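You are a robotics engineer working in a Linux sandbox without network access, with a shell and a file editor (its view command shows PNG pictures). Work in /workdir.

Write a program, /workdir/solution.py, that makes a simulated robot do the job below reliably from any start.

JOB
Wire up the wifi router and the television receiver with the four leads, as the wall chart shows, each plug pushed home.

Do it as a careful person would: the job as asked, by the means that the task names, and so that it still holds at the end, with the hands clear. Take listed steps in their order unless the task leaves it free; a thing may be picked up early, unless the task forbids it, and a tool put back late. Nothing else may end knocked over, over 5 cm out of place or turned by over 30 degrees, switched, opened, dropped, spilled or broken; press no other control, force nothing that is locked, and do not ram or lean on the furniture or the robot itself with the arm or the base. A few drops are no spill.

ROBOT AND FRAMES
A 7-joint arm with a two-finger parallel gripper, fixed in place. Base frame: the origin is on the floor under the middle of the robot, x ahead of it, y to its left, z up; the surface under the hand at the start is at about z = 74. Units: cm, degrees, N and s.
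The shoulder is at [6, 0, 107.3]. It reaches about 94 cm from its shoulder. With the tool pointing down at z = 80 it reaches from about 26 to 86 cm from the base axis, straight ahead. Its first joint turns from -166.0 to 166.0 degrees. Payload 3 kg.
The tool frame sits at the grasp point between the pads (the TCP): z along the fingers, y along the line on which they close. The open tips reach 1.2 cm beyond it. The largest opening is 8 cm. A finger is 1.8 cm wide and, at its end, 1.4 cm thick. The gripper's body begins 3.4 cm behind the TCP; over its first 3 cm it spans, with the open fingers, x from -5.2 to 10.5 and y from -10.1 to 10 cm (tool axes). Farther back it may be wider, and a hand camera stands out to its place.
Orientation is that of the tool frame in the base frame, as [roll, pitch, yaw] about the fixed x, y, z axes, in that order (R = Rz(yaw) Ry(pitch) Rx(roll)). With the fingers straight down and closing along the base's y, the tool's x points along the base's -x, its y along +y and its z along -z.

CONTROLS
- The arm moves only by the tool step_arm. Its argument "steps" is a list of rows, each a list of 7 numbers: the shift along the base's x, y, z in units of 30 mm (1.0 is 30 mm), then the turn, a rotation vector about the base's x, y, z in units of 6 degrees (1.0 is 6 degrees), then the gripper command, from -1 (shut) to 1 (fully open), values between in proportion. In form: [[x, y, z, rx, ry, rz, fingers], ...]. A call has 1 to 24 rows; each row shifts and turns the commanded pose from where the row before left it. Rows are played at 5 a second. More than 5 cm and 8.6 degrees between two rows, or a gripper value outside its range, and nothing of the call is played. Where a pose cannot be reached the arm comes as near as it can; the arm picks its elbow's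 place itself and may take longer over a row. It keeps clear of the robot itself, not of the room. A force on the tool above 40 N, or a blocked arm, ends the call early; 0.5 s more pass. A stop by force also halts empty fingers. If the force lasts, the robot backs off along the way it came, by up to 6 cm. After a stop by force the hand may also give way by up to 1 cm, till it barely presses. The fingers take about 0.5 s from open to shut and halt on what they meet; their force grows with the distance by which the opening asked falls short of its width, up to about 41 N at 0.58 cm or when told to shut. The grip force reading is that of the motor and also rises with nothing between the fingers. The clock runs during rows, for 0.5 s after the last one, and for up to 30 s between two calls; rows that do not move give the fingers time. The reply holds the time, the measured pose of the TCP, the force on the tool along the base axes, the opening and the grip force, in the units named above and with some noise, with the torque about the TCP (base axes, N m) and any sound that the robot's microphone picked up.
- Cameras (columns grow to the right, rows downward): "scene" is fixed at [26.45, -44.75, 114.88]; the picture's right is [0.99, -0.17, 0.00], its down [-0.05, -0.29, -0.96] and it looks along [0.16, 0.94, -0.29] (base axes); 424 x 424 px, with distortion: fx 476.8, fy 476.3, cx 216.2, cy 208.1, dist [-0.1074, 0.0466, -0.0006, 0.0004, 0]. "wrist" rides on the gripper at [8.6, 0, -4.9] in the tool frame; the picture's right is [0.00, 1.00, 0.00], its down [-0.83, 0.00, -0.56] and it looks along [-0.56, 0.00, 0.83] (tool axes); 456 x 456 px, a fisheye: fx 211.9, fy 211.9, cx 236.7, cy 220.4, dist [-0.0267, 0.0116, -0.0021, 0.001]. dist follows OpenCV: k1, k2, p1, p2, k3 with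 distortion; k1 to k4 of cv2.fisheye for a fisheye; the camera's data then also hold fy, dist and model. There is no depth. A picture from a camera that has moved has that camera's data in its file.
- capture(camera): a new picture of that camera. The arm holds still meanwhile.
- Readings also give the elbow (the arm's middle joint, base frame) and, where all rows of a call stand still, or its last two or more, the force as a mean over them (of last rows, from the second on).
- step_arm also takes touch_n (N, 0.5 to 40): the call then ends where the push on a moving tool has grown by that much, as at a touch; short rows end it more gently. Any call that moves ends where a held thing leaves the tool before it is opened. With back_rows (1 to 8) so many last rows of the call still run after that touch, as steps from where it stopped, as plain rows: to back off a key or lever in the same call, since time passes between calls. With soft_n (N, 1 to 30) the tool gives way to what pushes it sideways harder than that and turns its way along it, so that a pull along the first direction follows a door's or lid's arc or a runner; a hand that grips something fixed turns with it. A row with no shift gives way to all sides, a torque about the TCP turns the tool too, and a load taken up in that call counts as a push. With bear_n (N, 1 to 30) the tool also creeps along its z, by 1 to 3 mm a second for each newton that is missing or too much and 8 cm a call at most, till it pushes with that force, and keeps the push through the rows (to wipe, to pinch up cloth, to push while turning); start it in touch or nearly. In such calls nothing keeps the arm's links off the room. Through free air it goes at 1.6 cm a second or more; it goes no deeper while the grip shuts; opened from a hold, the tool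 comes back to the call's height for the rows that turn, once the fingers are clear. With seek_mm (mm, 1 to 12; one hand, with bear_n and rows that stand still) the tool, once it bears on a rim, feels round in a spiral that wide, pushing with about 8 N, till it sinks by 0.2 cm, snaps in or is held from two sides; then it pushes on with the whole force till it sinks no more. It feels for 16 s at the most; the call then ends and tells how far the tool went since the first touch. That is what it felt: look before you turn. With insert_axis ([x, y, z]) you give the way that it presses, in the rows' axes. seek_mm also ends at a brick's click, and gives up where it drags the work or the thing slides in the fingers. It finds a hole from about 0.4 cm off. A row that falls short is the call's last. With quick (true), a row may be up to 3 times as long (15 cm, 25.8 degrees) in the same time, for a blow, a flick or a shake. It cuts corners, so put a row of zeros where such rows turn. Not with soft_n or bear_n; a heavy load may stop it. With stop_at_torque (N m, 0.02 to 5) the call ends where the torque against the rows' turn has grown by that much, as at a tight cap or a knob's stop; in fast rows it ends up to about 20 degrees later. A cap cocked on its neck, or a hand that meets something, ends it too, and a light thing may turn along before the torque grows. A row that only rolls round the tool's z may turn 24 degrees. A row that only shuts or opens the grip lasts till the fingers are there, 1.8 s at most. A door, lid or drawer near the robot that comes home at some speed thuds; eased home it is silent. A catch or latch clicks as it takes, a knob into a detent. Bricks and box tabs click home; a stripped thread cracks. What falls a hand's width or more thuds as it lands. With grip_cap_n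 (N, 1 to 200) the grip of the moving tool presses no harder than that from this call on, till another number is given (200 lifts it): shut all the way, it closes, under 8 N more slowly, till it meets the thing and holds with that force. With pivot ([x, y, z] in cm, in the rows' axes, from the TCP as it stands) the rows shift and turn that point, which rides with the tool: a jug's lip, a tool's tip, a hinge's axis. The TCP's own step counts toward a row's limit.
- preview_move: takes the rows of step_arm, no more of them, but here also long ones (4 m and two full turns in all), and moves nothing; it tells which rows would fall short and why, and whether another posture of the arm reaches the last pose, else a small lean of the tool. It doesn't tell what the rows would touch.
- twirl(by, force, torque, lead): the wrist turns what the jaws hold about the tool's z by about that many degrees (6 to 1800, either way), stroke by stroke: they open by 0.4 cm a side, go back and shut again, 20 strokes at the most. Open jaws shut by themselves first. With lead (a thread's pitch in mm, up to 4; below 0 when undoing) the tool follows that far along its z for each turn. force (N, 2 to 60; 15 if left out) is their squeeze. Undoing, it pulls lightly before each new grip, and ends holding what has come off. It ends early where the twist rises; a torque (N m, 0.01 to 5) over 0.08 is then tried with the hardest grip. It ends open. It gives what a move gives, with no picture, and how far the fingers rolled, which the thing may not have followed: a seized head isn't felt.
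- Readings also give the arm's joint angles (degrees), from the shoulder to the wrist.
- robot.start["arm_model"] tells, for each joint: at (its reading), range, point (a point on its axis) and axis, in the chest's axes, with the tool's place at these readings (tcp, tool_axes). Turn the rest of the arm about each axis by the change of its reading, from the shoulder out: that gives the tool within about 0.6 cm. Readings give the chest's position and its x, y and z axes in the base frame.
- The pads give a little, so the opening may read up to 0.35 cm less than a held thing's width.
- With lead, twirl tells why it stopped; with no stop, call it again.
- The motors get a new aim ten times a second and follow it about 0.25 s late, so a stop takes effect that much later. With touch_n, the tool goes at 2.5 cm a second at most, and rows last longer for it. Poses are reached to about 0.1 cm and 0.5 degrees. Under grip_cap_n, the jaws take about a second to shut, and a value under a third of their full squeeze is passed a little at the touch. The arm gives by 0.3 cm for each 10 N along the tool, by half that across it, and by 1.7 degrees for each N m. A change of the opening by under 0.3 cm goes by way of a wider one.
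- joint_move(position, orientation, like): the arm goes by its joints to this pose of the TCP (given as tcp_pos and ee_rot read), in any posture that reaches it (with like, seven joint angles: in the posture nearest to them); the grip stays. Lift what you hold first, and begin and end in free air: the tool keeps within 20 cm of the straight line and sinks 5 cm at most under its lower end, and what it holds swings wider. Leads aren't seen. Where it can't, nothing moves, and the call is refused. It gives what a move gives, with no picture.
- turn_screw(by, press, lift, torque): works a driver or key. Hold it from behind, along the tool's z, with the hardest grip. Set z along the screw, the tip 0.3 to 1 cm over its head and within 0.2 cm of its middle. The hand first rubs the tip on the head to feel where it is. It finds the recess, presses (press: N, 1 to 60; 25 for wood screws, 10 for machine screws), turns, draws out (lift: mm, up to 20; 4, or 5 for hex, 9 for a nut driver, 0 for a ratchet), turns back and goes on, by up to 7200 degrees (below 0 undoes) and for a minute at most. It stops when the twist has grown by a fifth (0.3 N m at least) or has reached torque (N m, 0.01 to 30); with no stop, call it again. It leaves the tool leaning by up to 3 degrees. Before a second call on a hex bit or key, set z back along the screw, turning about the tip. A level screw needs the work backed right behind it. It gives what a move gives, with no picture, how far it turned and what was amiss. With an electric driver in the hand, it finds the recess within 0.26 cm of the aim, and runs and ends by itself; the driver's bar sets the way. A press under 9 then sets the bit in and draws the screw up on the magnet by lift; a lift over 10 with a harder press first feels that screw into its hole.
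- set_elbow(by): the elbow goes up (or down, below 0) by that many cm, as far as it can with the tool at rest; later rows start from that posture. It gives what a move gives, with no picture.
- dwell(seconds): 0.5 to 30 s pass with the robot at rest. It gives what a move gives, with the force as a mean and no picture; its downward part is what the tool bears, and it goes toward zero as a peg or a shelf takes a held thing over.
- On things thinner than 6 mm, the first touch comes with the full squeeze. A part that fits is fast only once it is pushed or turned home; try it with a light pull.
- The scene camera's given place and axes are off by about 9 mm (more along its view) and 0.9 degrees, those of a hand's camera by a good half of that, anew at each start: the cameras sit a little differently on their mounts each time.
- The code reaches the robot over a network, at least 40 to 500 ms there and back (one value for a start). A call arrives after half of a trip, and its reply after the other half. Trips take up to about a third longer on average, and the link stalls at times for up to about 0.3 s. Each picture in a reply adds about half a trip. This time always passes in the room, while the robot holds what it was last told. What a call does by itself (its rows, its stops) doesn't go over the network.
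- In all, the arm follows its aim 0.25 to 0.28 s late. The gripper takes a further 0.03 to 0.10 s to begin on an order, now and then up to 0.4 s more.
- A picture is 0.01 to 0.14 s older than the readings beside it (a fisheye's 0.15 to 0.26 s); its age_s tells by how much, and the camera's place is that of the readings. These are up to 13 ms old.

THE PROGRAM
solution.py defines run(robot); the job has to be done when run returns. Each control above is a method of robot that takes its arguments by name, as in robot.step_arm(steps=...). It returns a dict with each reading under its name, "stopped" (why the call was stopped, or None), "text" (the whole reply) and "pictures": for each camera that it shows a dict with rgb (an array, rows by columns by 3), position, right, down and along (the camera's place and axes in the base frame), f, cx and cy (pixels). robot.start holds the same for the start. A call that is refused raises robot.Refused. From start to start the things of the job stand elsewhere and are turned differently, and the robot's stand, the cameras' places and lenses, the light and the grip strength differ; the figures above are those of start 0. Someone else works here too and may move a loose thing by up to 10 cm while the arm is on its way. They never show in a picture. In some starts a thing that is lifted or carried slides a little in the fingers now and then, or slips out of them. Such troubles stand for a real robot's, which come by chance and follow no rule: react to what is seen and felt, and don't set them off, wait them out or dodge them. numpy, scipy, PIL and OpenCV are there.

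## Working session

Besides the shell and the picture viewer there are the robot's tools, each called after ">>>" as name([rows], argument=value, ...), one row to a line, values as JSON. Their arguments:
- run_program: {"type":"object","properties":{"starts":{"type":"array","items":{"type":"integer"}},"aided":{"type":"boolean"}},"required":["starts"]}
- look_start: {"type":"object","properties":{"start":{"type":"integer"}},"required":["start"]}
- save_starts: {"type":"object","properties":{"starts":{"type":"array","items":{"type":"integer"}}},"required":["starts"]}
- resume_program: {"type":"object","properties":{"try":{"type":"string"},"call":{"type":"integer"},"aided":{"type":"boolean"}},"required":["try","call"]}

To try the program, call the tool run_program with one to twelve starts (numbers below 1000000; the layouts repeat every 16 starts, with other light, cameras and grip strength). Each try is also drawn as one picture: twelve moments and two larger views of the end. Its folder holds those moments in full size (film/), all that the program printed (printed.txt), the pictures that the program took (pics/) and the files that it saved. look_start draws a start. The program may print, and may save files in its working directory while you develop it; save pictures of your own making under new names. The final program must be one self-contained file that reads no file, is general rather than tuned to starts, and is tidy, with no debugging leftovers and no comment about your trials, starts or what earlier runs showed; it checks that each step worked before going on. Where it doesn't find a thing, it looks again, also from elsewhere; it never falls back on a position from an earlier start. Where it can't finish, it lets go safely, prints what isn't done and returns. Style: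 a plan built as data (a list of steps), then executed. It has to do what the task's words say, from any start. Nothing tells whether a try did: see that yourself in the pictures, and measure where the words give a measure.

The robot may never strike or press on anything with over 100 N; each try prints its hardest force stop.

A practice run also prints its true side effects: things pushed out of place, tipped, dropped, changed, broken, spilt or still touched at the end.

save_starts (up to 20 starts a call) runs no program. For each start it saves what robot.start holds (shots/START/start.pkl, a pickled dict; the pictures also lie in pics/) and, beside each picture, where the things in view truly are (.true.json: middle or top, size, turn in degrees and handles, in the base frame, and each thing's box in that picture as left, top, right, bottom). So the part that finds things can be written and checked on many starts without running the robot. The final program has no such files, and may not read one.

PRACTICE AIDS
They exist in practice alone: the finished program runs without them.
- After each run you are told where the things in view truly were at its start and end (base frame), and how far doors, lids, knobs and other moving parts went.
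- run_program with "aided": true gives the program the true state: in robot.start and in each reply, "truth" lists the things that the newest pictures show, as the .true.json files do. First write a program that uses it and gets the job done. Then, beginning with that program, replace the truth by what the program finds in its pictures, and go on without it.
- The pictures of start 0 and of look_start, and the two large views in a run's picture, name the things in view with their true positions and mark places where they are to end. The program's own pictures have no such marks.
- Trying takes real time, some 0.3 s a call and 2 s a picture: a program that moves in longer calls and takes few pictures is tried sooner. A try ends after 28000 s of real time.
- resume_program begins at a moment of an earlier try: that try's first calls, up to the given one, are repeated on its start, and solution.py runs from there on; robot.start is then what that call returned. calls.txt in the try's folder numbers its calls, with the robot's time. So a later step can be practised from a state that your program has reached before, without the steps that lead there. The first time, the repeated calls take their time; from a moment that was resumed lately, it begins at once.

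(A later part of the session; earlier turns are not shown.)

View /workdir/v/a.png

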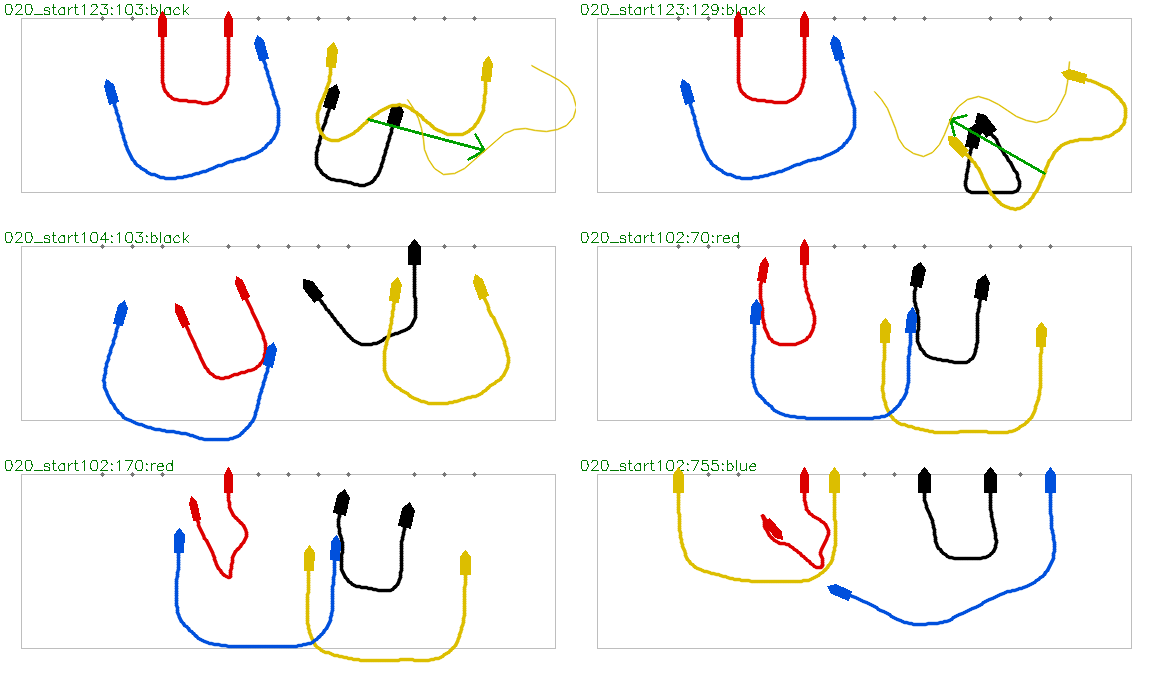

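```bash
cd /workdir && wc -l src/*.py && cat src/a_head.py src/b_view.py
```

```text
  120 src/a_head.py
   84 src/b_view.py
  148 src/c_bench.py
  436 src/d_leads.py
  238 src/e_plan.py
   97 src/f_arm.py
  417 src/g_job.py
 1540 total
"""Wire the router and the television receiver to the network panel as the wall chart shows.

Lengths are in cm and angles in degrees. The bench frame has its origin on the desk under the
panel's middle socket: x runs along the boxes to the right, y into the wall and z up. A heading
is a turn about z, zero facing the wall.
"""
from dataclasses import dataclass, replace
from functools import cache
from itertools import combinations, product

import cv2
import numpy as np
from scipy import ndimage, sparse
from scipy.sparse.csgraph import dijkstra
from scipy.optimize import least_squares
from scipy.spatial import cKDTree
from scipy.spatial.transform import Rotation

UP = np.array([0.0, 0.0, 1.0])
INWARD = np.array([0.0, 1.0, 0.0])
ROUGH_DESK_Z = 74.0

# The equipment, in the bench frame.
SOCKET_Z = 3.6
SOCKETS = {
    "router WAN": (-31.0, "network"), "router LAN": (-26.0, "network"), "router POWER": (-21.0, "power"),
    "panel POWER": (-10.0, "power"), "panel WIFI": (-5.0, "network"), "panel PHONE": (0.0, "network"),
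    "panel FILMS": (5.0, "network"), "panel SCREEN": (10.0, "video"),
    "receiver VIDEO": (21.0, "video"), "receiver USB": (26.0, "usb"), "receiver LAN": (31.0, "network"),
}
MOUTHS = {"network": (1.4, 1.0), "power": (0.75, 0.75), "video": (1.6, 0.62), "usb": (1.45, 0.65)}
WALL_Y = 10.5
CHART_SCALE = 0.818
CHART_LINES_Z = (17.2, 18.3)
CHART_INKS = {"red": (0.1, 1.0, 1.0), "black": (1.0, 1.0, 1.0), "yellow": (0.0, 0.2, 1.0), "blue": (1.0, 0.5, 0.0)}

# Coarse look of the bench: x range, y range, z range, samples along each, brightness, warmth.
PATCHES = [
    ((-32, -20), (1.5, 6.5), (7, 7), (6, 3, 1), 1.0, 0.2),
    ((-32, -20), (0, 0), (1.5, 5.5), (6, 1, 2), 0.8, 0.3),
    ((-11, 11), (1.5, 6.5), (7.5, 7.5), (8, 3, 1), 0.6, 0.0),
    ((-11, 11), (0, 0), (1.5, 5.5), (8, 1, 2), 0.4, 0.2),
    ((20, 32), (1.5, 6.5), (7, 7), (6, 3, 1), 0.2, 0.1),
    ((20, 32), (0, 0), (1.5, 5.5), (6, 1, 2), 0.15, 0.4),
    ((-42, 42), (-26, -2), (0, 0), (12, 4, 1), 0.5, 1.0),
    ((-40, 40), (-1.5, -1.5), (0, 0), (16, 1, 1), 0.45, 1.0),
    ((-40, 40), (WALL_Y, WALL_Y), (9.5, 9.5), (16, 1, 1), 0.65, 0.3),
    ((-27, 27), (WALL_Y, WALL_Y), (15, 15), (10, 1, 1), 0.7, 0.3),
    ((-9, 9), (WALL_Y, WALL_Y), (21, 24), (4, 1, 2), 0.35, 0.2),
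    ((17, 26), (WALL_Y, WALL_Y), (21, 24), (4, 1, 2), 0.18, 0.2),
]


class Trouble(Exception):
    """A step did not work out."""


def turn(axis, degrees):
    return Rotation.from_euler(axis, degrees, degrees=True).as_matrix()


def twist_of(axes):
    return Rotation.from_matrix(axes).as_rotvec(degrees=True)


def wrap(degrees):
    return (degrees + 180.0) % 360.0 - 180.0


def unit(vector):
    return vector / (np.linalg.norm(vector, axis=-1, keepdims=True) + 1e-12)


def cross(a, b):
    return a[..., 0] * b[..., 1] - a[..., 1] * b[..., 0]


def heading_of(direction):
    return np.degrees(np.arctan2(-direction[..., 0], direction[..., 1]))


def pitch_of(pose):
    return np.degrees(np.arcsin(pose.axes[2, 1]))


def winding(directions):
    """The angle through which a series of directions turns."""
    return wrap(np.diff(heading_of(directions))).sum(-1)


@dataclass(frozen=True)
class Pose:
    """A place and the axes (columns) of a frame."""
    at: np.ndarray
    axes: np.ndarray

    def __matmul__(self, other):
        return Pose(self.apply(other.at), self.axes @ other.axes)

    def apply(self, points):
        return np.asarray(points, float) @ self.axes.T + self.at

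    def inverse(self):
        return Pose(-self.at @ self.axes, self.axes.T)

    def shifted(self, by):
        return Pose(self.at + by, self.axes)


def small_pose(six):
    """The pose of a shift and a rotation vector in degrees."""
    return Pose(np.array(six[:3], float), Rotation.from_rotvec(six[3:6], degrees=True).as_matrix())


def hand_pose(at, heading=0.0, lean=0.0, bank=0.0):
    """Fingers down, the camera behind them looking along the heading, the wrist leaning back and to the right."""
    down = np.array([[0.0, -1.0, 0.0], [-1.0, 0.0, 0.0], [0.0, 0.0, -1.0]])
    return Pose(np.array(at, float), turn("z", heading) @ turn("x", lean) @ turn("y", bank) @ down)


# ---------------------------------------------------------------------------------- pictures

@dataclass(frozen=True)
class View:
    """A picture with its lens and the pose of its camera."""
    rgb: np.ndarray
    lens: dict
    pose: Pose
    hand: Pose = None

    @staticmethod
    def of(picture, hand=None):
        left, _, right = np.linalg.svd(np.array([picture[k] for k in ("right", "down", "along")], float).T)
        lens = {k: picture.get(k) for k in ("f", "fy", "cx", "cy", "dist", "model")}
        return View(np.asarray(picture["rgb"], np.float32), lens,
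                    Pose(np.array(picture["position"], float), left @ right), hand)

    def project(self, points):
        local = (np.asarray(points, float) - self.pose.at) @ self.pose.axes
        x, y, z = local[..., 0], local[..., 1], local[..., 2]
        k = self.lens["dist"] if self.lens["dist"] is not None else np.zeros(5)
        if self.lens["model"] == "fisheye":
            radius = np.hypot(x, y) + 1e-9
            angle = np.arctan2(radius, z)
            square = angle * angle
            scale = angle * (1 + square * (k[0] + square * (k[1] + square * (k[2] + square * k[3])))) / radius
        else:
            z = np.maximum(z, 1e-3)
            square = np.minimum((x * x + y * y) / (z * z), 1.0)
            scale = (1 + square * (k[0] + square * k[1])) / z
        return np.stack([x * scale * self.lens["f"] + self.lens["cx"],
                         y * scale * (self.lens["fy"] or self.lens["f"]) + self.lens["cy"]], -1)

    def inside(self, pixels):
        rows, columns = self.rgb.shape[:2]
        x, y = pixels[..., 0], pixels[..., 1]
        within = (x > 1) & (y > 1) & (x < columns - 2) & (y < rows - 2)
        if self.lens["model"] == "fisheye":
            within &= np.hypot(x - self.lens["cx"], y - self.lens["cy"]) < 1.06 * self.lens["f"]
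        return within

    def sees(self, points, gap=None):
        """Whether points are in the picture and, with the fingers' gap given, not behind the hand."""
        seen = self.inside(self.project(points))
        if self.hand is not None and gap is not None:
            into_hand = self.hand.inverse()
            eye = into_hand.apply(self.pose.at)
            ray = into_hand.apply(points) - eye
            seen &= ray[..., 2] > -0.27 * ray[..., 0]
            for x in (1.2, -1.2):
                _, y, z = np.moveaxis(eye + ray * ((x - eye[0]) / np.minimum(ray[..., :1], -1e-6)), -1, 0)
                outer = gap / 2 + 1.8 + np.clip(-0.6 - z, 0.0, 3.0)
                seen &= ~((z < 1.65) & (np.abs(y) > gap / 2 - 0.4) & (np.abs(y) < outer))
        return seen

    def rays(self):
        """The direction of each pixel of a fisheye picture."""
        rows, columns = np.indices(self.rgb.shape[:2])
        flat = np.dstack([(columns - self.lens["cx"]) / self.lens["f"],
                          (rows - self.lens["cy"]) / (self.lens["fy"] or self.lens["f"])])
        angles = np.linspace(0.0, 1.7, 200)
        radii = angles * np.polyval([*self.lens["dist"][3::-1], 1.0], angles ** 2)
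        angle = np.interp(np.linalg.norm(flat, axis=-1, keepdims=True), radii, angles)
        return np.dstack([unit(flat) * np.sin(angle), np.cos(angle)]) @ self.pose.axes.T

    def sample(self, points, image=None, how=cv2.INTER_LINEAR):
        """The image at a 2D array of points."""
        pixels = self.project(points).astype(np.float32)
        return cv2.remap(self.rgb if image is None else image, pixels[..., 0], pixels[..., 1], how)


def grid(xs, ys, zs):
    return np.stack(np.meshgrid(xs, ys, zs, indexing="ij"), -1).squeeze()


def peak(score):
    """The place of a 2D array's maximum, to a fraction of a cell, and its value."""
    i, j = np.unravel_index(score.argmax(), score.shape)
    if not (0 < i < score.shape[0] - 1 and 0 < j < score.shape[1] - 1):
        return np.array([i, j], float), 0.0
    lines = score[i - 1:i + 2, j], score[i, j - 1:j + 2]
    return np.array([i, j]) + [0.5 * (a - c) / min(a - 2 * b + c, -1e-9) for a, b, c in lines], score[i, j]
```

```bash
cd /workdir && cat src/d_leads.py
```

```text
# ---------------------------------------------------------------------------------- the leads

@dataclass(frozen=True)
class PlugShape:
    """A plug's frame is in the middle of its body: x across, y toward the nose, z up."""
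    width: float
    height: float
    length: float
    nose_length: float
    nose_width: float
    nose_height: float

    @property
    def tip(self):
        return np.array([0.0, self.length / 2 + self.nose_length, 0.0])

    @property
    def tail(self):
        return np.array([0.0, -self.length / 2 - BOOT_LENGTH, 0.0])

    @property
    def widest_hold(self):
        """A round nose goes in however it is rolled, so that plug may also be held by two edges."""
        return np.hypot(self.width, self.height) if self.nose_width == self.nose_height else self.width + 0.15


SHAPES = {"network": PlugShape(1.6, 1.5, 3.0, 1.2, 1.2, 0.8),
          "power": PlugShape(1.3, 1.3, 3.0, 0.95, 0.55, 0.55),
          "video": PlugShape(2.1, 1.3, 3.0, 0.9, 1.4, 0.45)}
LEADS = {"red": "power", "black": "video", "yellow": "network", "blue": "network"}
CABLE_LENGTHS = {"red": 27.8, "black": 27.8, "yellow": 47.7, "blue": 47.7}
LENGTH_TOLERANCE = 0.15
CABLE_RADIUS = 0.27
BOOT_LENGTH = 1.2
DESK_FRONT_Y, DESK_HALF_X = -29.0, 44.5
STEP = 0.4


def desk_tone(view, gap):
    """The desk's log colour in a picture, which tells the light."""
    points = grid(np.arange(-43, 43, 0.7), np.arange(DESK_FRONT_Y + 2, -1, 0.7), 0)
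    ray = points - view.pose.at
    weight = view.sees(points, gap) / np.linalg.norm(ray, axis=-1) ** 2
    logs = np.log(view.sample(points) + 10.0).reshape(-1, 3)
    order = np.argsort(logs, axis=0)
    middle = (np.cumsum(weight.ravel()[order], 0) < weight.sum() / 2).sum(0)
    return np.take_along_axis(logs, order, 0)[np.minimum(middle, len(logs) - 1), range(3)]


def over(value, limit, width):
    """A soft step from 0 to 1."""
    return np.clip(0.5 + (value - limit) / width, 0.0, 1.0).astype(np.float32)


@dataclass(frozen=True)
class Sight:
    """A view with, for each lead, how far each pixel has its colour and whether that can be trusted."""
    view: View
    gap: float
    masks: dict
    trust: dict

    @staticmethod
    def of(view, gap):
        logs = np.log(view.rgb + 10.0) - desk_tone(view, gap)
        light, redder, bluer = logs.mean(-1), logs[..., 0] - logs[..., 1], logs[..., 2] - logs[..., 1]
        cold = bluer - redder
        eye, rays = view.pose.at, view.rays()
        behind = eye + rays * (eye[2] / np.maximum(-rays[..., 2:], 1e-3))
        on_desk = behind[..., 1] > DESK_FRONT_Y + 0.3
        masks = {"red": over(redder + 0.35 * bluer, 0.36, 0.4),
                 "yellow": over(-bluer - 0.5 * redder, 0.42, 0.45) * over(-redder, -0.35, 0.2),
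                 "blue": over(cold, 0.8, 0.5) * over(-redder, 0.25, 0.2),
                 "black": over(cold - 0.45 * light, 0.55, 0.35) * over(-light, 0.12, 0.25)}
        masks["yellow"] *= np.maximum(on_desk, over(logs[..., 1], 0.05, 0.3))
        masks["black"] *= 1 - cv2.dilate(over(cold, 1.05, 0.2), np.ones((5, 5)))
        dark_line = cv2.morphologyEx(np.minimum(light, 0.15), cv2.MORPH_BLACKHAT, np.ones((9, 9)))
        coloured = cv2.dilate(np.maximum(masks["red"], masks["blue"]), np.ones((5, 5)))
        masks["black"] = np.maximum(masks["black"], over(dark_line, 0.5, 0.3) * np.clip(1 - 2 * coloured, 0, 1))
        clear = view.sees(eye + 20.0 * rays, gap)
        trust = {colour: clear.astype(np.float32) for colour in LEADS}
        trust["black"] *= on_desk & (behind[..., 1] < -0.3) & (np.abs(behind[..., 0]) < DESK_HALF_X - 1)
        return Sight(view, gap, masks, trust)

    def mask(self, colour, points):
        """The colour's mask at a 2D array of points, and where it can be trusted."""
        both = self.view.sample(points, np.dstack([self.masks[colour], self.trust[colour]]))
        return both[..., 0], both[..., 1] > 0.99


MAP_CELL = 0.2
MAP_X, MAP_Y = np.arange(-48, 48, MAP_CELL), np.arange(-40, 0, MAP_CELL)
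LEVELS = np.arange(0.25, 4.7, 0.3)


def carve(sights):
    """For each lead, how surely each cell of the space over the desk has its colour in all pictures."""
    shape = (len(LEVELS), len(MAP_X), len(MAP_Y), len(LEADS))
    total, weight = np.full(shape, 0.03 * np.log(0.2), np.float32), np.full(shape, 0.03, np.float32)
    for sight in sights:
        masks, trust = (np.dstack([layers[colour] for colour in LEADS]) for layers in (sight.masks, sight.trust))
        bright = cv2.dilate(masks * np.float32([colour != "black" for colour in LEADS]), np.ones((3, 3)))
        hidden = np.clip(bright.sum(-1, keepdims=True) - bright, 0, 1) * (1 - masks)
        trust = trust * (1 - 0.9 * hidden)
        logs = np.log(0.06 + 0.94 * np.minimum(cv2.GaussianBlur(masks, (0, 0), 0.6) * 1.15, 1.0))
        near = slice(*np.searchsorted(MAP_X, sight.view.pose.at[0] + np.array([-30, 30])))
        for level, height in enumerate(LEVELS):
            points = grid(MAP_X[near], MAP_Y, height).astype(np.float32)
            pixels = sight.view.project(points).astype(np.float32)
            nearness = np.minimum(500.0 / ((points - sight.view.pose.at) ** 2).sum(-1, keepdims=True), 1.0) ** 2
            share = cv2.remap(trust, pixels, None, cv2.INTER_LINEAR) * nearness.astype(np.float32)
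            total[level, near] += share * cv2.remap(logs, pixels, None, cv2.INTER_LINEAR)
            weight[level, near] += share
    volumes = np.exp(total / weight) * (1 - 0.02 * LEVELS.astype(np.float32))[:, None, None, None]
    return dict(zip(LEADS, np.moveaxis(volumes, -1, 0)))


def map_cells(points):
    return (np.asarray(points)[..., :2] - [MAP_X[0], MAP_Y[0]]) / MAP_CELL


def resample(line, step):
    along = np.r_[0.0, np.cumsum(np.linalg.norm(np.diff(line, axis=0), axis=1))]
    places = np.linspace(0.0, along[-1], max(int(round(along[-1] / step)), 1) + 1)
    return np.stack([np.interp(places, along, values) for values in line.T], 1)


def map_index(point):
    size = len(MAP_X), len(MAP_Y)
    return np.ravel_multi_index(np.clip(np.round(map_cells(point)).astype(int), 2, np.subtract(size, 3)), size)


def ways_back(layer, start):
    """For each cell of a map, the next cell on the best-coloured way to a point."""
    cost = 1.0 / (0.02 + (0.5 * layer + 0.5 * ndimage.gaussian_filter(layer, 1.0)) ** 3)
    index = np.arange(cost.size).reshape(cost.shape)
    steps = (1, 0), (0, 1), (1, 1), (1, -1)
    first = np.concatenate([index[1:-1, 1:-1].ravel()] * 4)
    second = np.concatenate([np.roll(index, step, (0, 1))[1:-1, 1:-1].ravel() for step in steps])
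    lengths = np.repeat(np.linalg.norm(steps, axis=1), len(first) // 4) * (cost.flat[first] + cost.flat[second])
    graph = sparse.csr_matrix((lengths, (first, second)), shape=(cost.size, cost.size))
    before = dijkstra(graph, directed=False, indices=map_index(start), return_predecessors=True)[1]
    return np.where(before < 0, index.ravel(), before)


def trace_cable(volume, start, end=None):
    """The centre line of a cable from a point to another, or as far as it runs, and the share of it that shows."""
    layer = volume.max(0)
    before = ways_back(layer, start)
    if end is None:
        gain, jump = np.where(before == np.arange(layer.size), 0.0, layer.ravel() - 0.4), before
        for _ in range(10):
            gain, jump = gain + gain[jump], jump[jump]
    path = [gain.argmax() if end is None else map_index(end)] * 2
    while before[path[-1]] != path[-1]:
        path.append(before[path[-1]])
    i, j = np.unravel_index(path[::-1], layer.shape)
    column = ndimage.gaussian_filter1d(volume[:, i, j], 4.0, axis=1) ** 8
    heights = ndimage.median_filter(LEVELS @ column / column.sum(0), 15, mode="nearest")
    line = ndimage.gaussian_filter1d(np.c_[MAP_X[i], MAP_Y[j], heights], 2.5, axis=0, mode="nearest")
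    return resample(line, STEP), float((layer[i, j] > 0.4).mean())


def cable_between(volume, colour, plugs):
    """Trace a cable from plug to plug, not through their bodies; a black one may run unseen beyond the desk."""
    shape, cells = SHAPES[LEADS[colour]], grid(MAP_X, MAP_Y, 0)[..., :2]
    for plug in plugs:
        volume = volume * (to_segment(cells, *plug.apply([(0, -0.8, 0), shape.tip])[:, :2])[0] > shape.width / 2 + 0.2)
    if colour == "black":
        volume[0][:, MAP_Y < DESK_FRONT_Y + 0.6] = 0.55
    return trace_cable(volume, *(plug.apply(shape.tail) for plug in plugs))


def far_plug(volume, start, shape):
    """A rough pose for the plug at the far end of the cable that runs from a point."""
    line = trace_cable(volume, start)[0][-11:]
    ahead = unit((line[-1] - line[0]) * [1, 1, 0])
    front = np.r_[line[-1, :2], max(line[0, 2], shape.height / 2)]
    return Pose(front - shape.length / 2 * ahead, turn("z", heading_of(ahead)))


def spot_plugs(volume, shape):
    """The poses of plug-like places in a lead's volume, best first."""
    thick = np.minimum(volume[:-3], volume[3:])
    solid, anything = thick.max(0), volume.max(0)
    cells = np.arange(-18, 19) * MAP_CELL
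    best, headings = np.full(solid.shape, -1.0, np.float32), np.zeros(solid.shape)
    for heading in range(-180, 180, 10):
        x, y = np.moveaxis(grid(cells, cells, 0) @ turn("z", heading), -1, 0)[:2]
        x, half, end = np.abs(x), shape.width / 2, shape.length / 2
        body = [(0.8, (x < half - 0.1) & (np.abs(y) < end - 0.1)),
                (-0.45, (x > half + 0.3) & (x < half + 0.8) & (np.abs(y) < end)),
                (-0.25, (x > 0.6) & (x < half + 0.4) & (y < -end - 0.6) & (y > -end - 1.8)),
                (-0.3, (x < half) & (y > end + 1.1) & (y < end + 1.8))]
        tail = [(0.25, (x < 0.25) & (y < -end - 0.5) & (y > -end - 2.1))]
        score = sum(cv2.filter2D(layer, -1, sum(w * part / part.sum() for w, part in parts).astype(np.float32))
                    for layer, parts in ((solid, body), (anything, tail)))
        headings[score > best] = heading
        best = np.maximum(best, score)
    best[np.abs(MAP_X) > DESK_HALF_X] = 0.0
    spots = []
    for i, j in np.argwhere((best == ndimage.maximum_filter(best, 13)) & (best > 0.45)):
        column = volume[:, max(i - 1, 0):i + 2, max(j - 1, 0):j + 2].mean((1, 2)) ** 4
        height = max(LEVELS @ column / column.sum() - 0.4, shape.height / 2)
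        spots.append((float(best[i, j]), Pose(np.array([MAP_X[i], MAP_Y[j], height]), turn("z", headings[i, j]))))
    return [pose for _, pose in sorted(spots, key=lambda spot: -spot[0])]


def to_segment(points, start, end):
    """The distance of points from a segment, and how far along it they are."""
    along = np.clip((points - start) @ (end - start) / ((end - start) @ (end - start) + 1e-12), 0, 1)
    return np.linalg.norm(points - start - along[..., None] * (end - start), axis=-1), along


class Outline:
    """A plug's silhouette in one sight, on a plane through the plug that faces the camera."""

    def __init__(self, sight, colour, pose):
        self.shape = shape = SHAPES[LEADS[colour]]
        self.eye = sight.view.pose.at
        self.range = np.linalg.norm(pose.at - self.eye)
        ahead = unit(pose.at - self.eye)
        right = unit(np.cross(sight.view.pose.axes[:, 1], ahead))
        self.axes = np.c_[right, np.cross(ahead, right), ahead]
        self.pixel = self.range / sight.view.lens["f"]
        cells = np.arange(-3.6, 3.6, max(self.pixel, 0.055))
        plane = grid(cells, cells, self.range)
        points = self.eye + plane @ self.axes.T
        mask, used = sight.mask(colour, points)
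        for other in LEADS:
            if other not in (colour, "black"):
                used &= ~ndimage.binary_dilation(sight.mask(other, points)[0] > 0.5, iterations=2)
        flat, end = plane[..., :2], shape.length / 2
        depth = self.distance(flat, pose)
        used &= depth < 0.5
        cable = self.flatten(pose.apply([[0, -end - BOOT_LENGTH - 0.5, 0], [0, -end - 4, -0.3]]))[0]
        used &= to_segment(flat, *cable)[0] > 0.55
        if colour == "black":
            nose = self.box_distance(flat, pose, (0, end + shape.nose_length / 2, 0),
                                     (shape.nose_width, shape.nose_length, shape.nose_height))
            used &= (nose > 0.25) | (depth < -0.15)
        self.flat, self.mask = flat[used], mask[used]

    def flatten(self, points):
        local = (points - self.eye) @ self.axes
        scale = self.range / np.maximum(local[:, 2], 1.0)
        return local[:, :2] * scale[:, None], scale

    def box_distance(self, flat, pose, middle, size, rounding=0.2):
        corners = middle + grid(*[(-1, 1)] * 3).reshape(-1, 3) * (np.array(size) / 2 - rounding)
        corners = self.flatten(pose.apply(corners))[0]
        corners = corners[cv2.convexHull(corners.astype(np.float32), returnPoints=False).ravel()]
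        edges = list(zip(corners, np.roll(corners, -1, 0)))
        distance = np.min([to_segment(flat, a, b)[0] for a, b in edges], 0)
        inside = np.all([(flat - a) @ [a[1] - b[1], b[0] - a[0]] > 0 for a, b in edges], 0)
        return np.where(inside, -distance, distance) - rounding

    def distance(self, flat, pose):
        """How far points of the plane lie outside the body and its boot."""
        shape = self.shape
        body = self.box_distance(flat, pose, (0, 0, 0), (shape.width, shape.length, shape.height))
        ends, scale = self.flatten(pose.apply([[0, -shape.length / 2, 0], [0, -shape.length / 2 - BOOT_LENGTH, 0]]))
        distance, along = to_segment(flat, *ends)
        return np.minimum(body, distance - (0.43 * scale[0] * (1 - along) + 0.3 * scale[1] * along))

    def drawn(self, pose, blur=0.8):
        return 0.5 - 0.5 * np.tanh(self.distance(self.flat, pose) / (blur * self.pixel))


def fit_plug(sights, colour, guess, spread=(3, 3, 0.3, 6, 6, 60)):
    """Fit a plug's pose, trusting the guess within the spread (shifts and turns in its own axes).

    Gives the pose and the overlap of the silhouettes in each sight."""
    values, spread = np.zeros(6), np.array(spread, float)
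    for blur in (3.0, 1.5, 0.8):
        outlines = [Outline(sight, colour, guess @ small_pose(values)) for sight in sights]
        outlines = [outline for outline in outlines if len(outline.mask) > 60]
        if not outlines:
            return guess, [0.0]

        def misfit(trial):
            pose = guess @ small_pose(trial)
            return np.concatenate([o.drawn(pose, blur) - o.mask for o in outlines] + [0.7 * trial / spread])

        values = least_squares(misfit, values, x_scale=[0.1, 0.1, 0.1, 4, 4, 4], max_nfev=10, ftol=1e-3).x
    pose = guess @ small_pose(values)
    pairs = [(outline.drawn(pose), outline.mask) for outline in outlines]
    return pose, [np.minimum(*pair).sum() / (np.maximum(*pair).sum() + 20.0) for pair in pairs]


@dataclass(frozen=True)
class Lead:
    """A lead's plugs, the left one first, whether each is in its socket, and the line from one to the other."""
    colour: str
    plugs: tuple
    seated: tuple
    line: np.ndarray

    @property
    def shape(self):
        return SHAPES[LEADS[self.colour]]

    def outline(self, skip=None):
        """Points on the lead, each standing for a ball of the cable's radius; skip leaves out those near a place."""
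        shape = self.shape
        half = np.array([shape.width, shape.length, shape.height]) / 2 - CABLE_RADIUS
        body = grid(np.linspace(-half[0], half[0], 3), np.linspace(-half[1], half[1], 5), half[2]).reshape(-1, 3)
        nose = shape.tip + grid(np.array([-0.25, 0.25]) * shape.nose_width, [-0.8, -CABLE_RADIUS], 0.1).reshape(-1, 3)
        parts = [plug.apply(np.vstack([body, nose])) for plug in self.plugs]
        points = np.vstack([parts[0], self.line, parts[1]])
        places = np.r_[np.zeros(len(parts[0])), np.arange(len(self.line)), np.full(len(parts[1]), len(self.line) - 1)]
        return points if skip is None else points[np.abs(places - skip) * STEP > 3.6]


def seated_pose(colour, socket):
    return Pose(np.array([SOCKETS[socket][0], -SHAPES[LEADS[colour]].length / 2, SOCKET_Z]), np.eye(3))


def resting_pose(seen, shape):
    """A plug's pose on the desk: flat, or on one end where it clearly slopes."""
    pitch = pitch_of(seen) if abs(pitch_of(seen)) > 9.0 else 0.0
    axes = turn("z", heading_of(seen.axes[:, 1])) @ turn("x", pitch)
    return Pose(np.r_[seen.at[:2], np.abs(axes[2, 1:]) @ [shape.length / 2, shape.height / 2]], axes)


def nearest_sights(sights, point, count):
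    def awkwardness(sight):
        ray = sight.view.pose.at - point
        return np.linalg.norm(ray[:2]) / ray[2] + 5.0 * (not sight.view.sees(point[None], sight.gap)[0])
    return sorted(sights, key=awkwardness)[:count]


def is_seated(volume, home, shape):
    points = home.apply(np.linspace(shape.tail, (0, -shape.length / 2, 0), 6))
    cells = [(points[:, 2] - LEVELS[0]) / (LEVELS[1] - LEVELS[0]), *map_cells(points).T]
    return bool(ndimage.map_coordinates(volume, cells, order=1).mean() > 0.6)


def standing_out(sights, colour, socket):
    """How far a seated plug seems to stand out of its socket; it repeats better than it is true."""
    home, trials = seated_pose(colour, socket), np.arange(-0.5, 1.3, 0.025)
    outlines = [Outline(sight, colour, home.shifted(-0.4 * INWARD)) for sight in nearest_sights(sights, home.at, 3)]
    misfits = [sum(((outline.drawn(home.shifted(-out * INWARD)) - outline.mask) ** 2).sum() for outline in outlines)
               for out in trials]
    return float(trials[np.argmin(misfits)])


def loose_plugs(sights, volume, colour, taken):
    """Guesses at a lead's loose plugs, the likeliest first: plugs that show, either way round, then cable ends."""
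    shape, wanted = SHAPES[LEADS[colour]], 2 - len(taken)

    def fitted(guess):
        return fit_plug(nearest_sights(sights, guess.at, 3), colour, guess, (1, 1, 0.5, 8, 8, 20))

    def beyond(point):
        guess = far_plug(volume, point, shape)
        plug, overlaps = fitted(guess)
        return plug if min(overlaps) > 0.45 and np.linalg.norm(plug.at - guess.at) < 1.5 else guess

    spots = [spot for spot in spot_plugs(volume, shape)
             if all(np.linalg.norm((spot.at - home.at)[:2]) > 3.0 for home in taken)]
    clear = []
    for plug, overlaps in map(fitted, spots[:4] + [spot @ small_pose([0, 0, 0, 0, 0, 180]) for spot in spots[:2]]):
        if min(overlaps) > 0.62:
            yield from ([*others, plug] for others in combinations(clear, wanted - 1))
            clear.append(plug)
    for known in taken or clear:
        yield [known, beyond(known.apply(shape.tail))][-wanted:]
    if not taken:
        i, j = np.unravel_index(ndimage.gaussian_filter(volume.max(0), 3.0)[20:-20].argmax(), volume.shape[1:])
        first = beyond(np.array([MAP_X[i + 20], MAP_Y[j]]))
        yield [first, beyond(first.apply(shape.tail))]


def join_lead(colour, plugs, cable, homes, either_way):
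    """The lead of two plugs and the cable between them; where the order is free, it is the one with less twist."""
    tails = [plug.apply(SHAPES[LEADS[colour]].tail) for plug in plugs]
    line = resample(np.vstack([plugs[0].at, tails[0], cable[2:-2], tails[1], plugs[1].at]), STEP)
    way = -1 if either_way and winding(np.diff(line[::3], axis=0)) + 3.0 * (line[-1, 0] - line[0, 0]) < 0 else 1
    at_home = [np.linalg.norm(plug.at - home.at) < 1.0 for plug, home in zip(plugs[::way], homes)]
    return Lead(colour, tuple(plugs[::way]), tuple(map(bool, at_home)), line[::way])


def find_lead(sights, volume, colour, sockets, tolerance):
    """The lead of a colour, or None where no two plugs are joined by a cable of about the right length."""
    shape = SHAPES[LEADS[colour]]
    homes = [seated_pose(colour, socket) for socket in sockets]
    seated = tuple(is_seated(volume, home, shape) for home in homes)
    taken = [home for home, there in zip(homes, seated) if there]
    lead = None
    for loose in [[]] if all(seated) else loose_plugs(sights, volume, colour, taken):
        plugs = [home if there else loose.pop() for home, there in zip(homes, seated)]
        cable, shown = cable_between(volume, colour, plugs)
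        misfit = abs(len(cable) * STEP / CABLE_LENGTHS[colour] - 1)
        if shown > 0.6 and misfit < tolerance and np.linalg.norm(plugs[0].at - plugs[1].at) > 1.2:
            lead, tolerance = join_lead(colour, plugs, cable, homes, not taken), misfit
            if misfit < LENGTH_TOLERANCE:
                break
    return lead


@dataclass(frozen=True)
class Crossing:
    upper: str
    lower: str
    at: np.ndarray


def upper_evidence(sight, at, arms):
    """Above zero if a crossing shows the first cable's colour, below if the second's; arms are points beside it."""
    cells = np.arange(-2.0, 2.05, 0.1)
    spots = at + grid(cells, cells, 0)
    fit = np.prod([np.mean([sight.mask(colour, spots + offset)[0] for offset in offsets], 0)
                   for colour, offsets in arms.items()], 0)
    fit = ndimage.gaussian_filter(fit, 1.2)
    spot = spots[np.unravel_index(fit.argmax(), fit.shape)]
    middle = np.log(sight.view.sample(spot[None, None])[0] + 10.0)
    first, second = (np.linalg.norm(np.log(sight.view.sample(spot + offsets[None])[0] + 10.0) - middle, axis=1).min()
                     for offsets in arms.values())
    return fit.max() * (second - first)


def find_crossings(sights, first, second):
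    """Where two leads cross, and which is on top there."""
    a, b = first.line[:, None], second.line[None]
    steps_a, steps_b, between = np.diff(a, axis=0), np.diff(b, axis=1), b[:, :-1] - a[:-1]
    shares = np.array([cross(between, steps_b), cross(between, steps_a)]) / (cross(steps_a, steps_b) + 1e-12)
    crossings = []
    for i, j in np.argwhere(((shares >= 0) & (shares < 1)).all(0)):
        at = np.r_[first.line[i, :2], max(first.line[i, 2], second.line[j, 2], 0.65)]
        arms = {lead.colour: (lead.line.take([k - 4, k - 3, k + 3, k + 4], 0, mode="clip") - lead.line[k]) * [1, 1, 0]
                for lead, k in ((first, i), (second, j))}
        evidence = sum(upper_evidence(sight, at, arms) for sight in nearest_sights(sights, at, 3))
        crossings.append(Crossing(*(list(arms) if evidence > 0 else list(arms)[::-1]), at))
    return crossings
```

```bash
cd /workdir && cat src/e_plan.py src/f_arm.py
```

```text
# ---------------------------------------------------------------------------------- making room

NODE_SPACING = 1.8
STIFFNESS = 4000.0
PLUG_DRAG = 14.0
GRIP_BACK = 0.3
PLUG_GRIP_Z = 1.6
LEAN = 5.0
EXTRA_LEANS = (0.0, 7.0, 15.0)
FINGERTIP = 1.2
CABLE_OPENING = 1.5
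DRAG_SHIFTS = np.arange(2.0, 47.0, 2.0)[:, None, None] * turn("z", np.arange(0.0, 360.0, 15.0)[:, None])[:, :2, 0]
HAND_CORNERS = np.array([(side * across, ahead) for side in (-1, 1)
                         for across, ahead in ((10.1, 2.4), (3.0, 5.0), (10.1, -3.4), (3.0, -10.8))])


def follow(nodes, pinned, held, steps, shifts, swing=0.0):
    """Foresee a cable's shapes as a pair of its nodes is led along: stiff, of fixed length, dragging on the desk.

    held is the first node of the pair. At each step it turns by the swing and moves by one of the trial shifts."""
    count, trials = len(nodes), len(shifts)
    differ = np.diff(np.eye(count), axis=0)
    lengths = np.linalg.norm(differ @ nodes, axis=1)
    rest = np.radians(wrap(np.diff(heading_of(differ @ nodes))))
    stiffness = np.sqrt(STIFFNESS / NODE_SPACING * np.r_[10.0, np.ones(count - 4), 10.0])
    drag = np.r_[PLUG_DRAG, np.full(count - 2, NODE_SPACING), PLUG_DRAG]
    led = np.isin(np.arange(count), (held, held + 1))
    fixed = led | np.r_[[pinned[0]] * 2, [False] * (count - 4), [pinned[1]] * 2]
    shapes, slid = [np.tile(nodes, (trials, 1, 1))], np.full((trials, count), 0.5)
    for _ in range(steps):
        shape, goal = shapes[-1], shapes[-1].copy()
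        middle = shape[:, led].mean(1, keepdims=True)
        goal[:, led] = middle + shifts[:, None] + (shape[:, led] - middle) @ turn("z", swing)[:2, :2].T
        for _ in range(3):
            edges = differ @ shape
            sizes = np.linalg.norm(edges, axis=-1, keepdims=True)
            stretch, slant = ((differ[:, :, None] * rates[:, :, None]).reshape(trials, count - 1, -1)
                              for rates in (edges / sizes, edges[..., ::-1] * [-1, 1] / sizes ** 2))
            rates = np.hstack([40.0 * stretch, stiffness[:, None] * np.diff(slant, axis=1)])
            strain = np.hstack([40.0 * (sizes[..., 0] - lengths),
                                stiffness * (np.radians(wrap(np.diff(heading_of(edges)))) - rest)])
            hold = np.repeat(np.where(fixed, 1e5, drag / slid), 2, axis=1)
            pull = hold * (goal - shape).reshape(trials, -1) - (strain[:, None] @ rates)[:, 0]
            matrix = rates.transpose(0, 2, 1) @ rates + hold[..., None] * np.eye(2 * count)
            shape = shape + np.linalg.solve(matrix, pull[..., None]).reshape(shape.shape)
            slid = np.linalg.norm(shape - shapes[-1], axis=-1) + 0.05
        shapes.append(shape)
    return np.array(shapes[1:])


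def finger_room(at, ahead, opening, tips_z, things):
    """How far the fingers, coming down at each place, stay from the nearest of the things."""
    things = things[things[:, 2] + CABLE_RADIUS > tips_z - 0.15]
    if not len(things):
    offsets, above = things[:, :2] - at[:, None], things[:, 2] + CABLE_RADIUS - tips_z
    along = np.abs((offsets * ahead[:, None]).sum(-1)) - 0.9 - 0.08 * above
    across = np.abs(cross(offsets, ahead[:, None])) - opening / 2 - 1.4 - np.clip(above - 1.8, 0.0, 3.0)
    room = np.hypot(along.clip(0), across.clip(0)) + np.maximum(along, across).clip(max=0)
    return room.min(1) - CABLE_RADIUS


def box_room(at, ahead, extra_lean=0.0):
    """How far the hand, gripping on the desk, stays in front of the boxes."""
    return -at[:, 1] - (ahead * [-1, 1] @ (HAND_CORNERS - [0.0, 0.08 * extra_lean]).T).max(1)


def extra_lean_for(plug):
    """How much further back the hand has to lean to take a plug that lies near the boxes."""
    ahead = unit(plug.axes[None, :2, 1])
    at = plug.at[:2] - GRIP_BACK * ahead
    return max(EXTRA_LEANS, key=lambda extra: min(box_room(at, ahead, extra + pitch_of(plug))[0], 0.4))


def desk_room(at, front, side):
    """How far places stay inside margins along the desk's front and sides."""
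    return np.minimum(at[:, 1] - DESK_FRONT_Y - front, DESK_HALF_X - np.abs(at[:, 0]) - side)


def short_of(margins, wanted):
    return np.clip(wanted - np.asarray(margins), 0.0, None)


def grip_height(cable_z):
    return max(FINGERTIP + 0.17, cable_z - 0.3)


@dataclass(frozen=True)
class Drag:
    """Take a cable at a place, lift it so far, turn it by the swing and move it along."""
    colour: str
    at: np.ndarray
    heading: float
    lift: float
    swing: float
    shift: np.ndarray


@dataclass(frozen=True)
class Scene:
    """The leads as last seen, and what follows from that for the hand."""
    leads: dict
    crossings: list
    standing_out: dict
    wiring: dict
    shoulder: np.ndarray

    def others(self, colour):
        return [lead for lead in self.leads.values() if lead.colour != colour]

    def taken_sockets(self, colour):
        return [socket for socket, seated in zip(self.wiring[colour], self.leads[colour].seated) if seated]

    def things(self, colour):
        return np.vstack([lead.outline() for lead in self.others(colour)])

    def lies_on(self, upper, lower):
        return any((crossing.upper, crossing.lower) == (upper, lower) for crossing in self.crossings)

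    def nodes(self, colour):
        return resample(self.leads[colour].line, NODE_SPACING)

    def distance(self, colour, points):
        """How far points lie from a lead, seen from above."""
        return np.minimum(cKDTree(self.leads[colour].line[:, :2]).query(points, distance_upper_bound=5.0)[0], 5.0)

    def wrist_room(self, at, ahead):
        """How much further the wrist could turn to the right, in tens of degrees."""
        return 0.1 * (112.0 + heading_of(ahead) - heading_of(at - self.shoulder))

    def plug_margins(self, colour, end, shapes, things):
        """For each shape of a lead, by how much a plug meets each need for being picked up; below zero it fails."""
        ordered = shapes[:, ::-1] if end else shapes
        ahead = unit(ordered[:, 0] - ordered[:, 1])
        at = ordered[:, 0] - GRIP_BACK * ahead
        route = np.linspace(at, np.tile([SOCKETS[self.wiring[colour][end]][0], -6.0], (len(at), 1)), 40, axis=1)
        hooked = np.zeros(len(at), bool)
        for other in self.others(colour):
            on_top = self.lies_on(colour, other.colour) and not self.lies_on(other.colour, colour)
            if all(other.seated) and not on_top:
                hooked |= np.all([self.distance(other.colour, line).min(1) < 1.0 for line in (shapes, route)], 0)
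        opening = self.leads[colour].shape.width + 0.9
        facing = np.interp(np.abs(heading_of(ahead)), (0, 75, 115, 180), (8.0, 0.5, 0.0, -6.0))
        return np.array([finger_room(at, ahead, opening, PLUG_GRIP_Z - FINGERTIP, things) - 0.2,
                         np.max([box_room(at, ahead, extra) for extra in EXTRA_LEANS], 0) - 0.2,
                         0.5 * (np.linalg.norm(at - self.shoulder, axis=1) - 37.0),
                         desk_room(at, 1.5, 1.5),
                         np.minimum(facing, self.wrist_room(at, ahead)),
                         np.where(hooked, -3.0, 3.0)])

    def is_free(self, colour, end):
        """Whether a plug rests on the desk where it can be picked up and carried to its socket."""
        lead = self.leads[colour]
        plug = lead.plugs[end]
        things = np.vstack([self.things(colour), lead.outline(skip=end * (len(lead.line) - 1))])
        rests = plug.at[2] < lead.shape.height / 2 + 0.6 and -20.0 < pitch_of(plug) < 15.0
        return rests and self.plug_margins(colour, end, self.nodes(colour)[None, :, :2], things).min() > 0

    def plugs_cost(self, colour, shapes, weights):
        """How badly the loose plugs of each shape of a lead lie."""
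        things = self.things(colour)[::2]
        return sum(weight * short_of(self.plug_margins(colour, end, shapes, things), 1.8).sum(0)
                   for end, weight in enumerate(weights) if not self.leads[colour].seated[end])

    def grips(self, colour):
        """The places where the fingers can take a cable, as (node, place, direction, room)."""
        lead, nodes, found = self.leads[colour], self.nodes(colour), []
        for node in range(2, len(nodes) - 3):
            at = (nodes[node] + nodes[node + 1]) / 2
            ahead = unit((nodes[node + 1] - nodes[node])[:2])
            ahead *= 1 if ahead @ (unit(at[:2] - self.shoulder) + [-0.3, 1.0]) > 0 else -1
            things = np.vstack([self.things(colour), lead.outline(skip=(node + 0.5) * NODE_SPACING / STEP)])
            room = min(finger_room(at[None, :2], ahead[None], CABLE_OPENING, grip_height(at[2]) - FINGERTIP, things)[0],
                       box_room(at[None, :2], ahead[None])[0])
            held_by_socket = any(seated and span * NODE_SPACING < 13.0
                                 for seated, span in zip(lead.seated, (node, len(nodes) - 2 - node)))
            on_desk = at[1] > DESK_FRONT_Y - 0.3 and np.linalg.norm(at[:2] - self.shoulder) > 29.0
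            if room > 0.25 and on_desk and not held_by_socket:
                found.append((node, at, ahead, room))
        return found

    def open_shifts(self, colour, node, at, ahead, hop):
        """Which of the trial shifts of a gripped cable keep the fingers clear and leave a seated plug some slack."""
        lead, nodes = self.leads[colour], self.nodes(colour)[:, :2]
        places = (at[:2] + DRAG_SHIFTS).reshape(-1, 2)
        middles = (at[:2] + DRAG_SHIFTS - DRAG_SHIFTS[0] / 2).reshape(-1, 2)
        aheads = np.tile(ahead, (len(places), 1))
        margins = [box_room(places, aheads), self.wrist_room(places, aheads), desk_room(places, 0.5, 0.0)]
        for other in self.others(colour):
            if not hop or (any(other.seated) and not self.lies_on(colour, other.colour)):
                margins += [finger_room(spots, aheads, 0.5, 0.3, other.outline()) - 0.2 for spots in (places, middles)]
        clear = np.minimum.accumulate(np.min(margins, 0).reshape(DRAG_SHIFTS.shape[:2])).ravel() > 0
        clear &= finger_room(places, aheads, CABLE_OPENING, 0.3, self.things(colour)) > 0.1
        for seated, index, span in zip(lead.seated, (0, -1), (node, len(nodes) - 2 - node)):
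            if seated:
                clear &= np.linalg.norm(places - nodes[index] + [0, 4], axis=1) < (span * NODE_SPACING - 5) * 0.85
        return clear.reshape(DRAG_SHIFTS.shape[:2])

    def edge_cost(self, colour, shapes):
        """The cost of each shape of a lead for nearing the desk's edges or the boxes."""
        loose = shapes[:, [index for index, seated in zip((0, -1), self.leads[colour].seated) if not seated]]
        margins = [loose[..., 1] - DESK_FRONT_Y, DESK_HALF_X - np.abs(loose[..., 0]), -loose[..., 1]]
        return 3.0 * short_of(margins, 4.0).sum((0, 2)) + 0.5 * short_of(shapes[..., 1].min(1), DESK_FRONT_Y - 2.0)

    def untidiness(self, colour, shapes):
        """The cost of each shape of a lead for nearing an edge or leads that it was clear of."""
        cost = self.edge_cost(colour, shapes)
        for other in self.others(colour):
            if not self.lies_on(colour, other.colour) and not self.lies_on(other.colour, colour):
                cost += short_of(self.distance(other.colour, shapes).min(1), 1.5)
        return cost

    def best_drag(self, colour, cost_of, tried):
        """The drag of a lead that leads to the shape of least cost, or None.

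        The places of earlier drags are shunned, and after two of them the cable may be turned as well."""
        nodes, seated, grips = self.nodes(colour)[:, :2], self.leads[colour].seated, self.grips(colour)
        unders = [crossing.at[:2] for crossing in self.crossings if crossing.lower == colour]
        swings = (0.0, 45.0, -45.0) if len(tried) > 1 else (0.0,)
        best = np.inf, None
        for (node, at, ahead, room), swing in product(grips[::1 + len(grips) // 12], swings):
            hop = all(np.linalg.norm(place - at[:2]) > 14.0 for place in unders)
            clear = self.open_shifts(colour, node, at, turn("z", swing)[:2, :2] @ ahead, hop)
            if not clear.any():
                continue
            steps = clear.nonzero()[0].max() + 1
            turned = follow(nodes, seated, node, 4, np.zeros((1, 2)), swing / 4)[-1, 0]
            shapes, shifts = follow(turned, seated, node, steps, DRAG_SHIFTS[0])[clear[:steps]], DRAG_SHIFTS[clear]
            cost = cost_of(shapes) + self.untidiness(colour, shapes) + 0.04 * np.linalg.norm(shifts, axis=1)
            cost += 0.01 * abs(swing) + short_of(room, 0.8)
            cost += 0.15 * short_of(np.linalg.norm(at[:2] - self.shoulder), 38.0)
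            cost += sum(3.0 * (np.linalg.norm(at - place) < 3.0) for place in tried)
            if cost.min() < best[0]:
                lift = 4.0 if hop else 0.3
                best = cost.min(), Drag(colour, at, float(heading_of(ahead)), lift, swing, shifts[cost.argmin()])
        return best[1]


# ---------------------------------------------------------------------------------- the arm

class Arm:
    """The robot, spoken to in the bench frame."""

    def __init__(self, robot):
        self.robot = robot
        self.reading = robot.start
        self.bench = small_pose(np.zeros(6))
        self.seat = small_pose(np.zeros(6))
        self.aim = self.measured()
        self.opening = 8.0
        self.clicked = False

    def measured(self):
        return Pose(np.array(self.reading["tcp_pos"], float), turn("xyz", self.reading["ee_rot"]))

    @property
    def pose(self):
        return self.bench.inverse() @ self.measured()

    @property
    def shoulder(self):
        return self.bench.inverse().apply([*self.robot.start["arm_model"]["point"][0][:2], 0.0])[:2]

    @property
    def gap(self):
        return float(self.reading["finger_gap"])

    def row(self, shift=(0, 0, 0), twist=(0, 0, 0)):
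        return [float(v) for v in (*np.divide(shift, 3.0), *np.divide(twist, 6.0), self.opening / 4.0 - 1.0)]

    def play(self, rows, **options):
        """Play rows; False if the robot ended them early or fell short."""
        for first in range(0, len(rows), 24):
            self.reading = self.robot.step_arm(steps=rows[first:first + 24], **options)
            self.clicked |= any(word in line for line in self.reading["text"].splitlines() if line.startswith("heard")
                                for word in ("snap", "click"))
            if self.reading["stopped"] or "out of reach" in self.reading["text"]:
                self.aim = self.measured()
                return False
        return True

    def move(self, *poses, pace=3.5, rest=3, **options):
        """Go through the poses in straight lines, at so many cm a row, and settle."""
        rows = []
        for pose in poses:
            goal = self.bench @ pose
            shift = goal.at - self.aim.at
            twist = twist_of(goal.axes @ self.aim.axes.T)
            count = int(max(1, np.ceil(np.linalg.norm(shift) / pace), np.ceil(np.linalg.norm(twist) / 7.0)))
            rows += [self.row(shift / count, twist / count)] * count
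            self.aim = goal
        arrived = self.play(rows + [self.row()] * rest, **options)
        if arrived and rest:
            error = self.aim.inverse() @ self.measured()
            self.aim = self.aim @ small_pose(np.r_[error.at, twist_of(error.axes)] / 2)
        return arrived

    def go(self, *poses, **options):
        """A move that is expected to meet nothing."""
        if not self.move(*poses, **options):
            raise Trouble(self.reading["stopped"] or "a place is out of reach")

    def unwind(self, pose):
        """Go by the joints to a pose, with the elbow up and the wrist unrolled."""
        goal = self.bench @ pose
        outward, facing = (float(heading_of(self.bench.axes[:2, :2] @ way)) + 90.0
                           for way in (pose.at[:2] - self.shoulder, -pose.axes[:2, 0]))
        angles = Rotation.from_matrix(goal.axes).as_euler("xyz", degrees=True)
        self.reading = self.robot.joint_move(position=goal.at.tolist(), orientation=angles.tolist(),
                                             like=[wrap(outward), 5.0, 0.0, 140.0, 0.0, 35.0, wrap(outward - facing)])
        self.aim = self.measured()

    def set_fingers(self, opening):
        self.opening = float(np.clip(opening, 0.0, 8.0))
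        self.play([self.row()] * 3)

    def rise(self, height):
        """Draw the fingers straight up, open them wide so that nothing clings, and go on up away from the wall."""
        pose = self.pose
        if pose.at[2] < height - 0.5:
            self.move(pose.shifted(min(4.0, height - pose.at[2]) * UP), rest=0)
            self.set_fingers(8.0)
            self.move(Pose(np.array([pose.at[0], min(pose.at[1], -5.0), height]), pose.axes), rest=0)

    def raw_view(self):
        return View.of(self.robot.capture(camera="wrist")["pictures"]["wrist"], self.measured())

    def in_bench(self, raw):
        into = self.bench.inverse()
        return replace(raw, pose=into @ raw.pose @ self.seat, hand=into @ raw.hand)

    def sight(self):
        return Sight.of(self.in_bench(self.raw_view()), self.gap)
```

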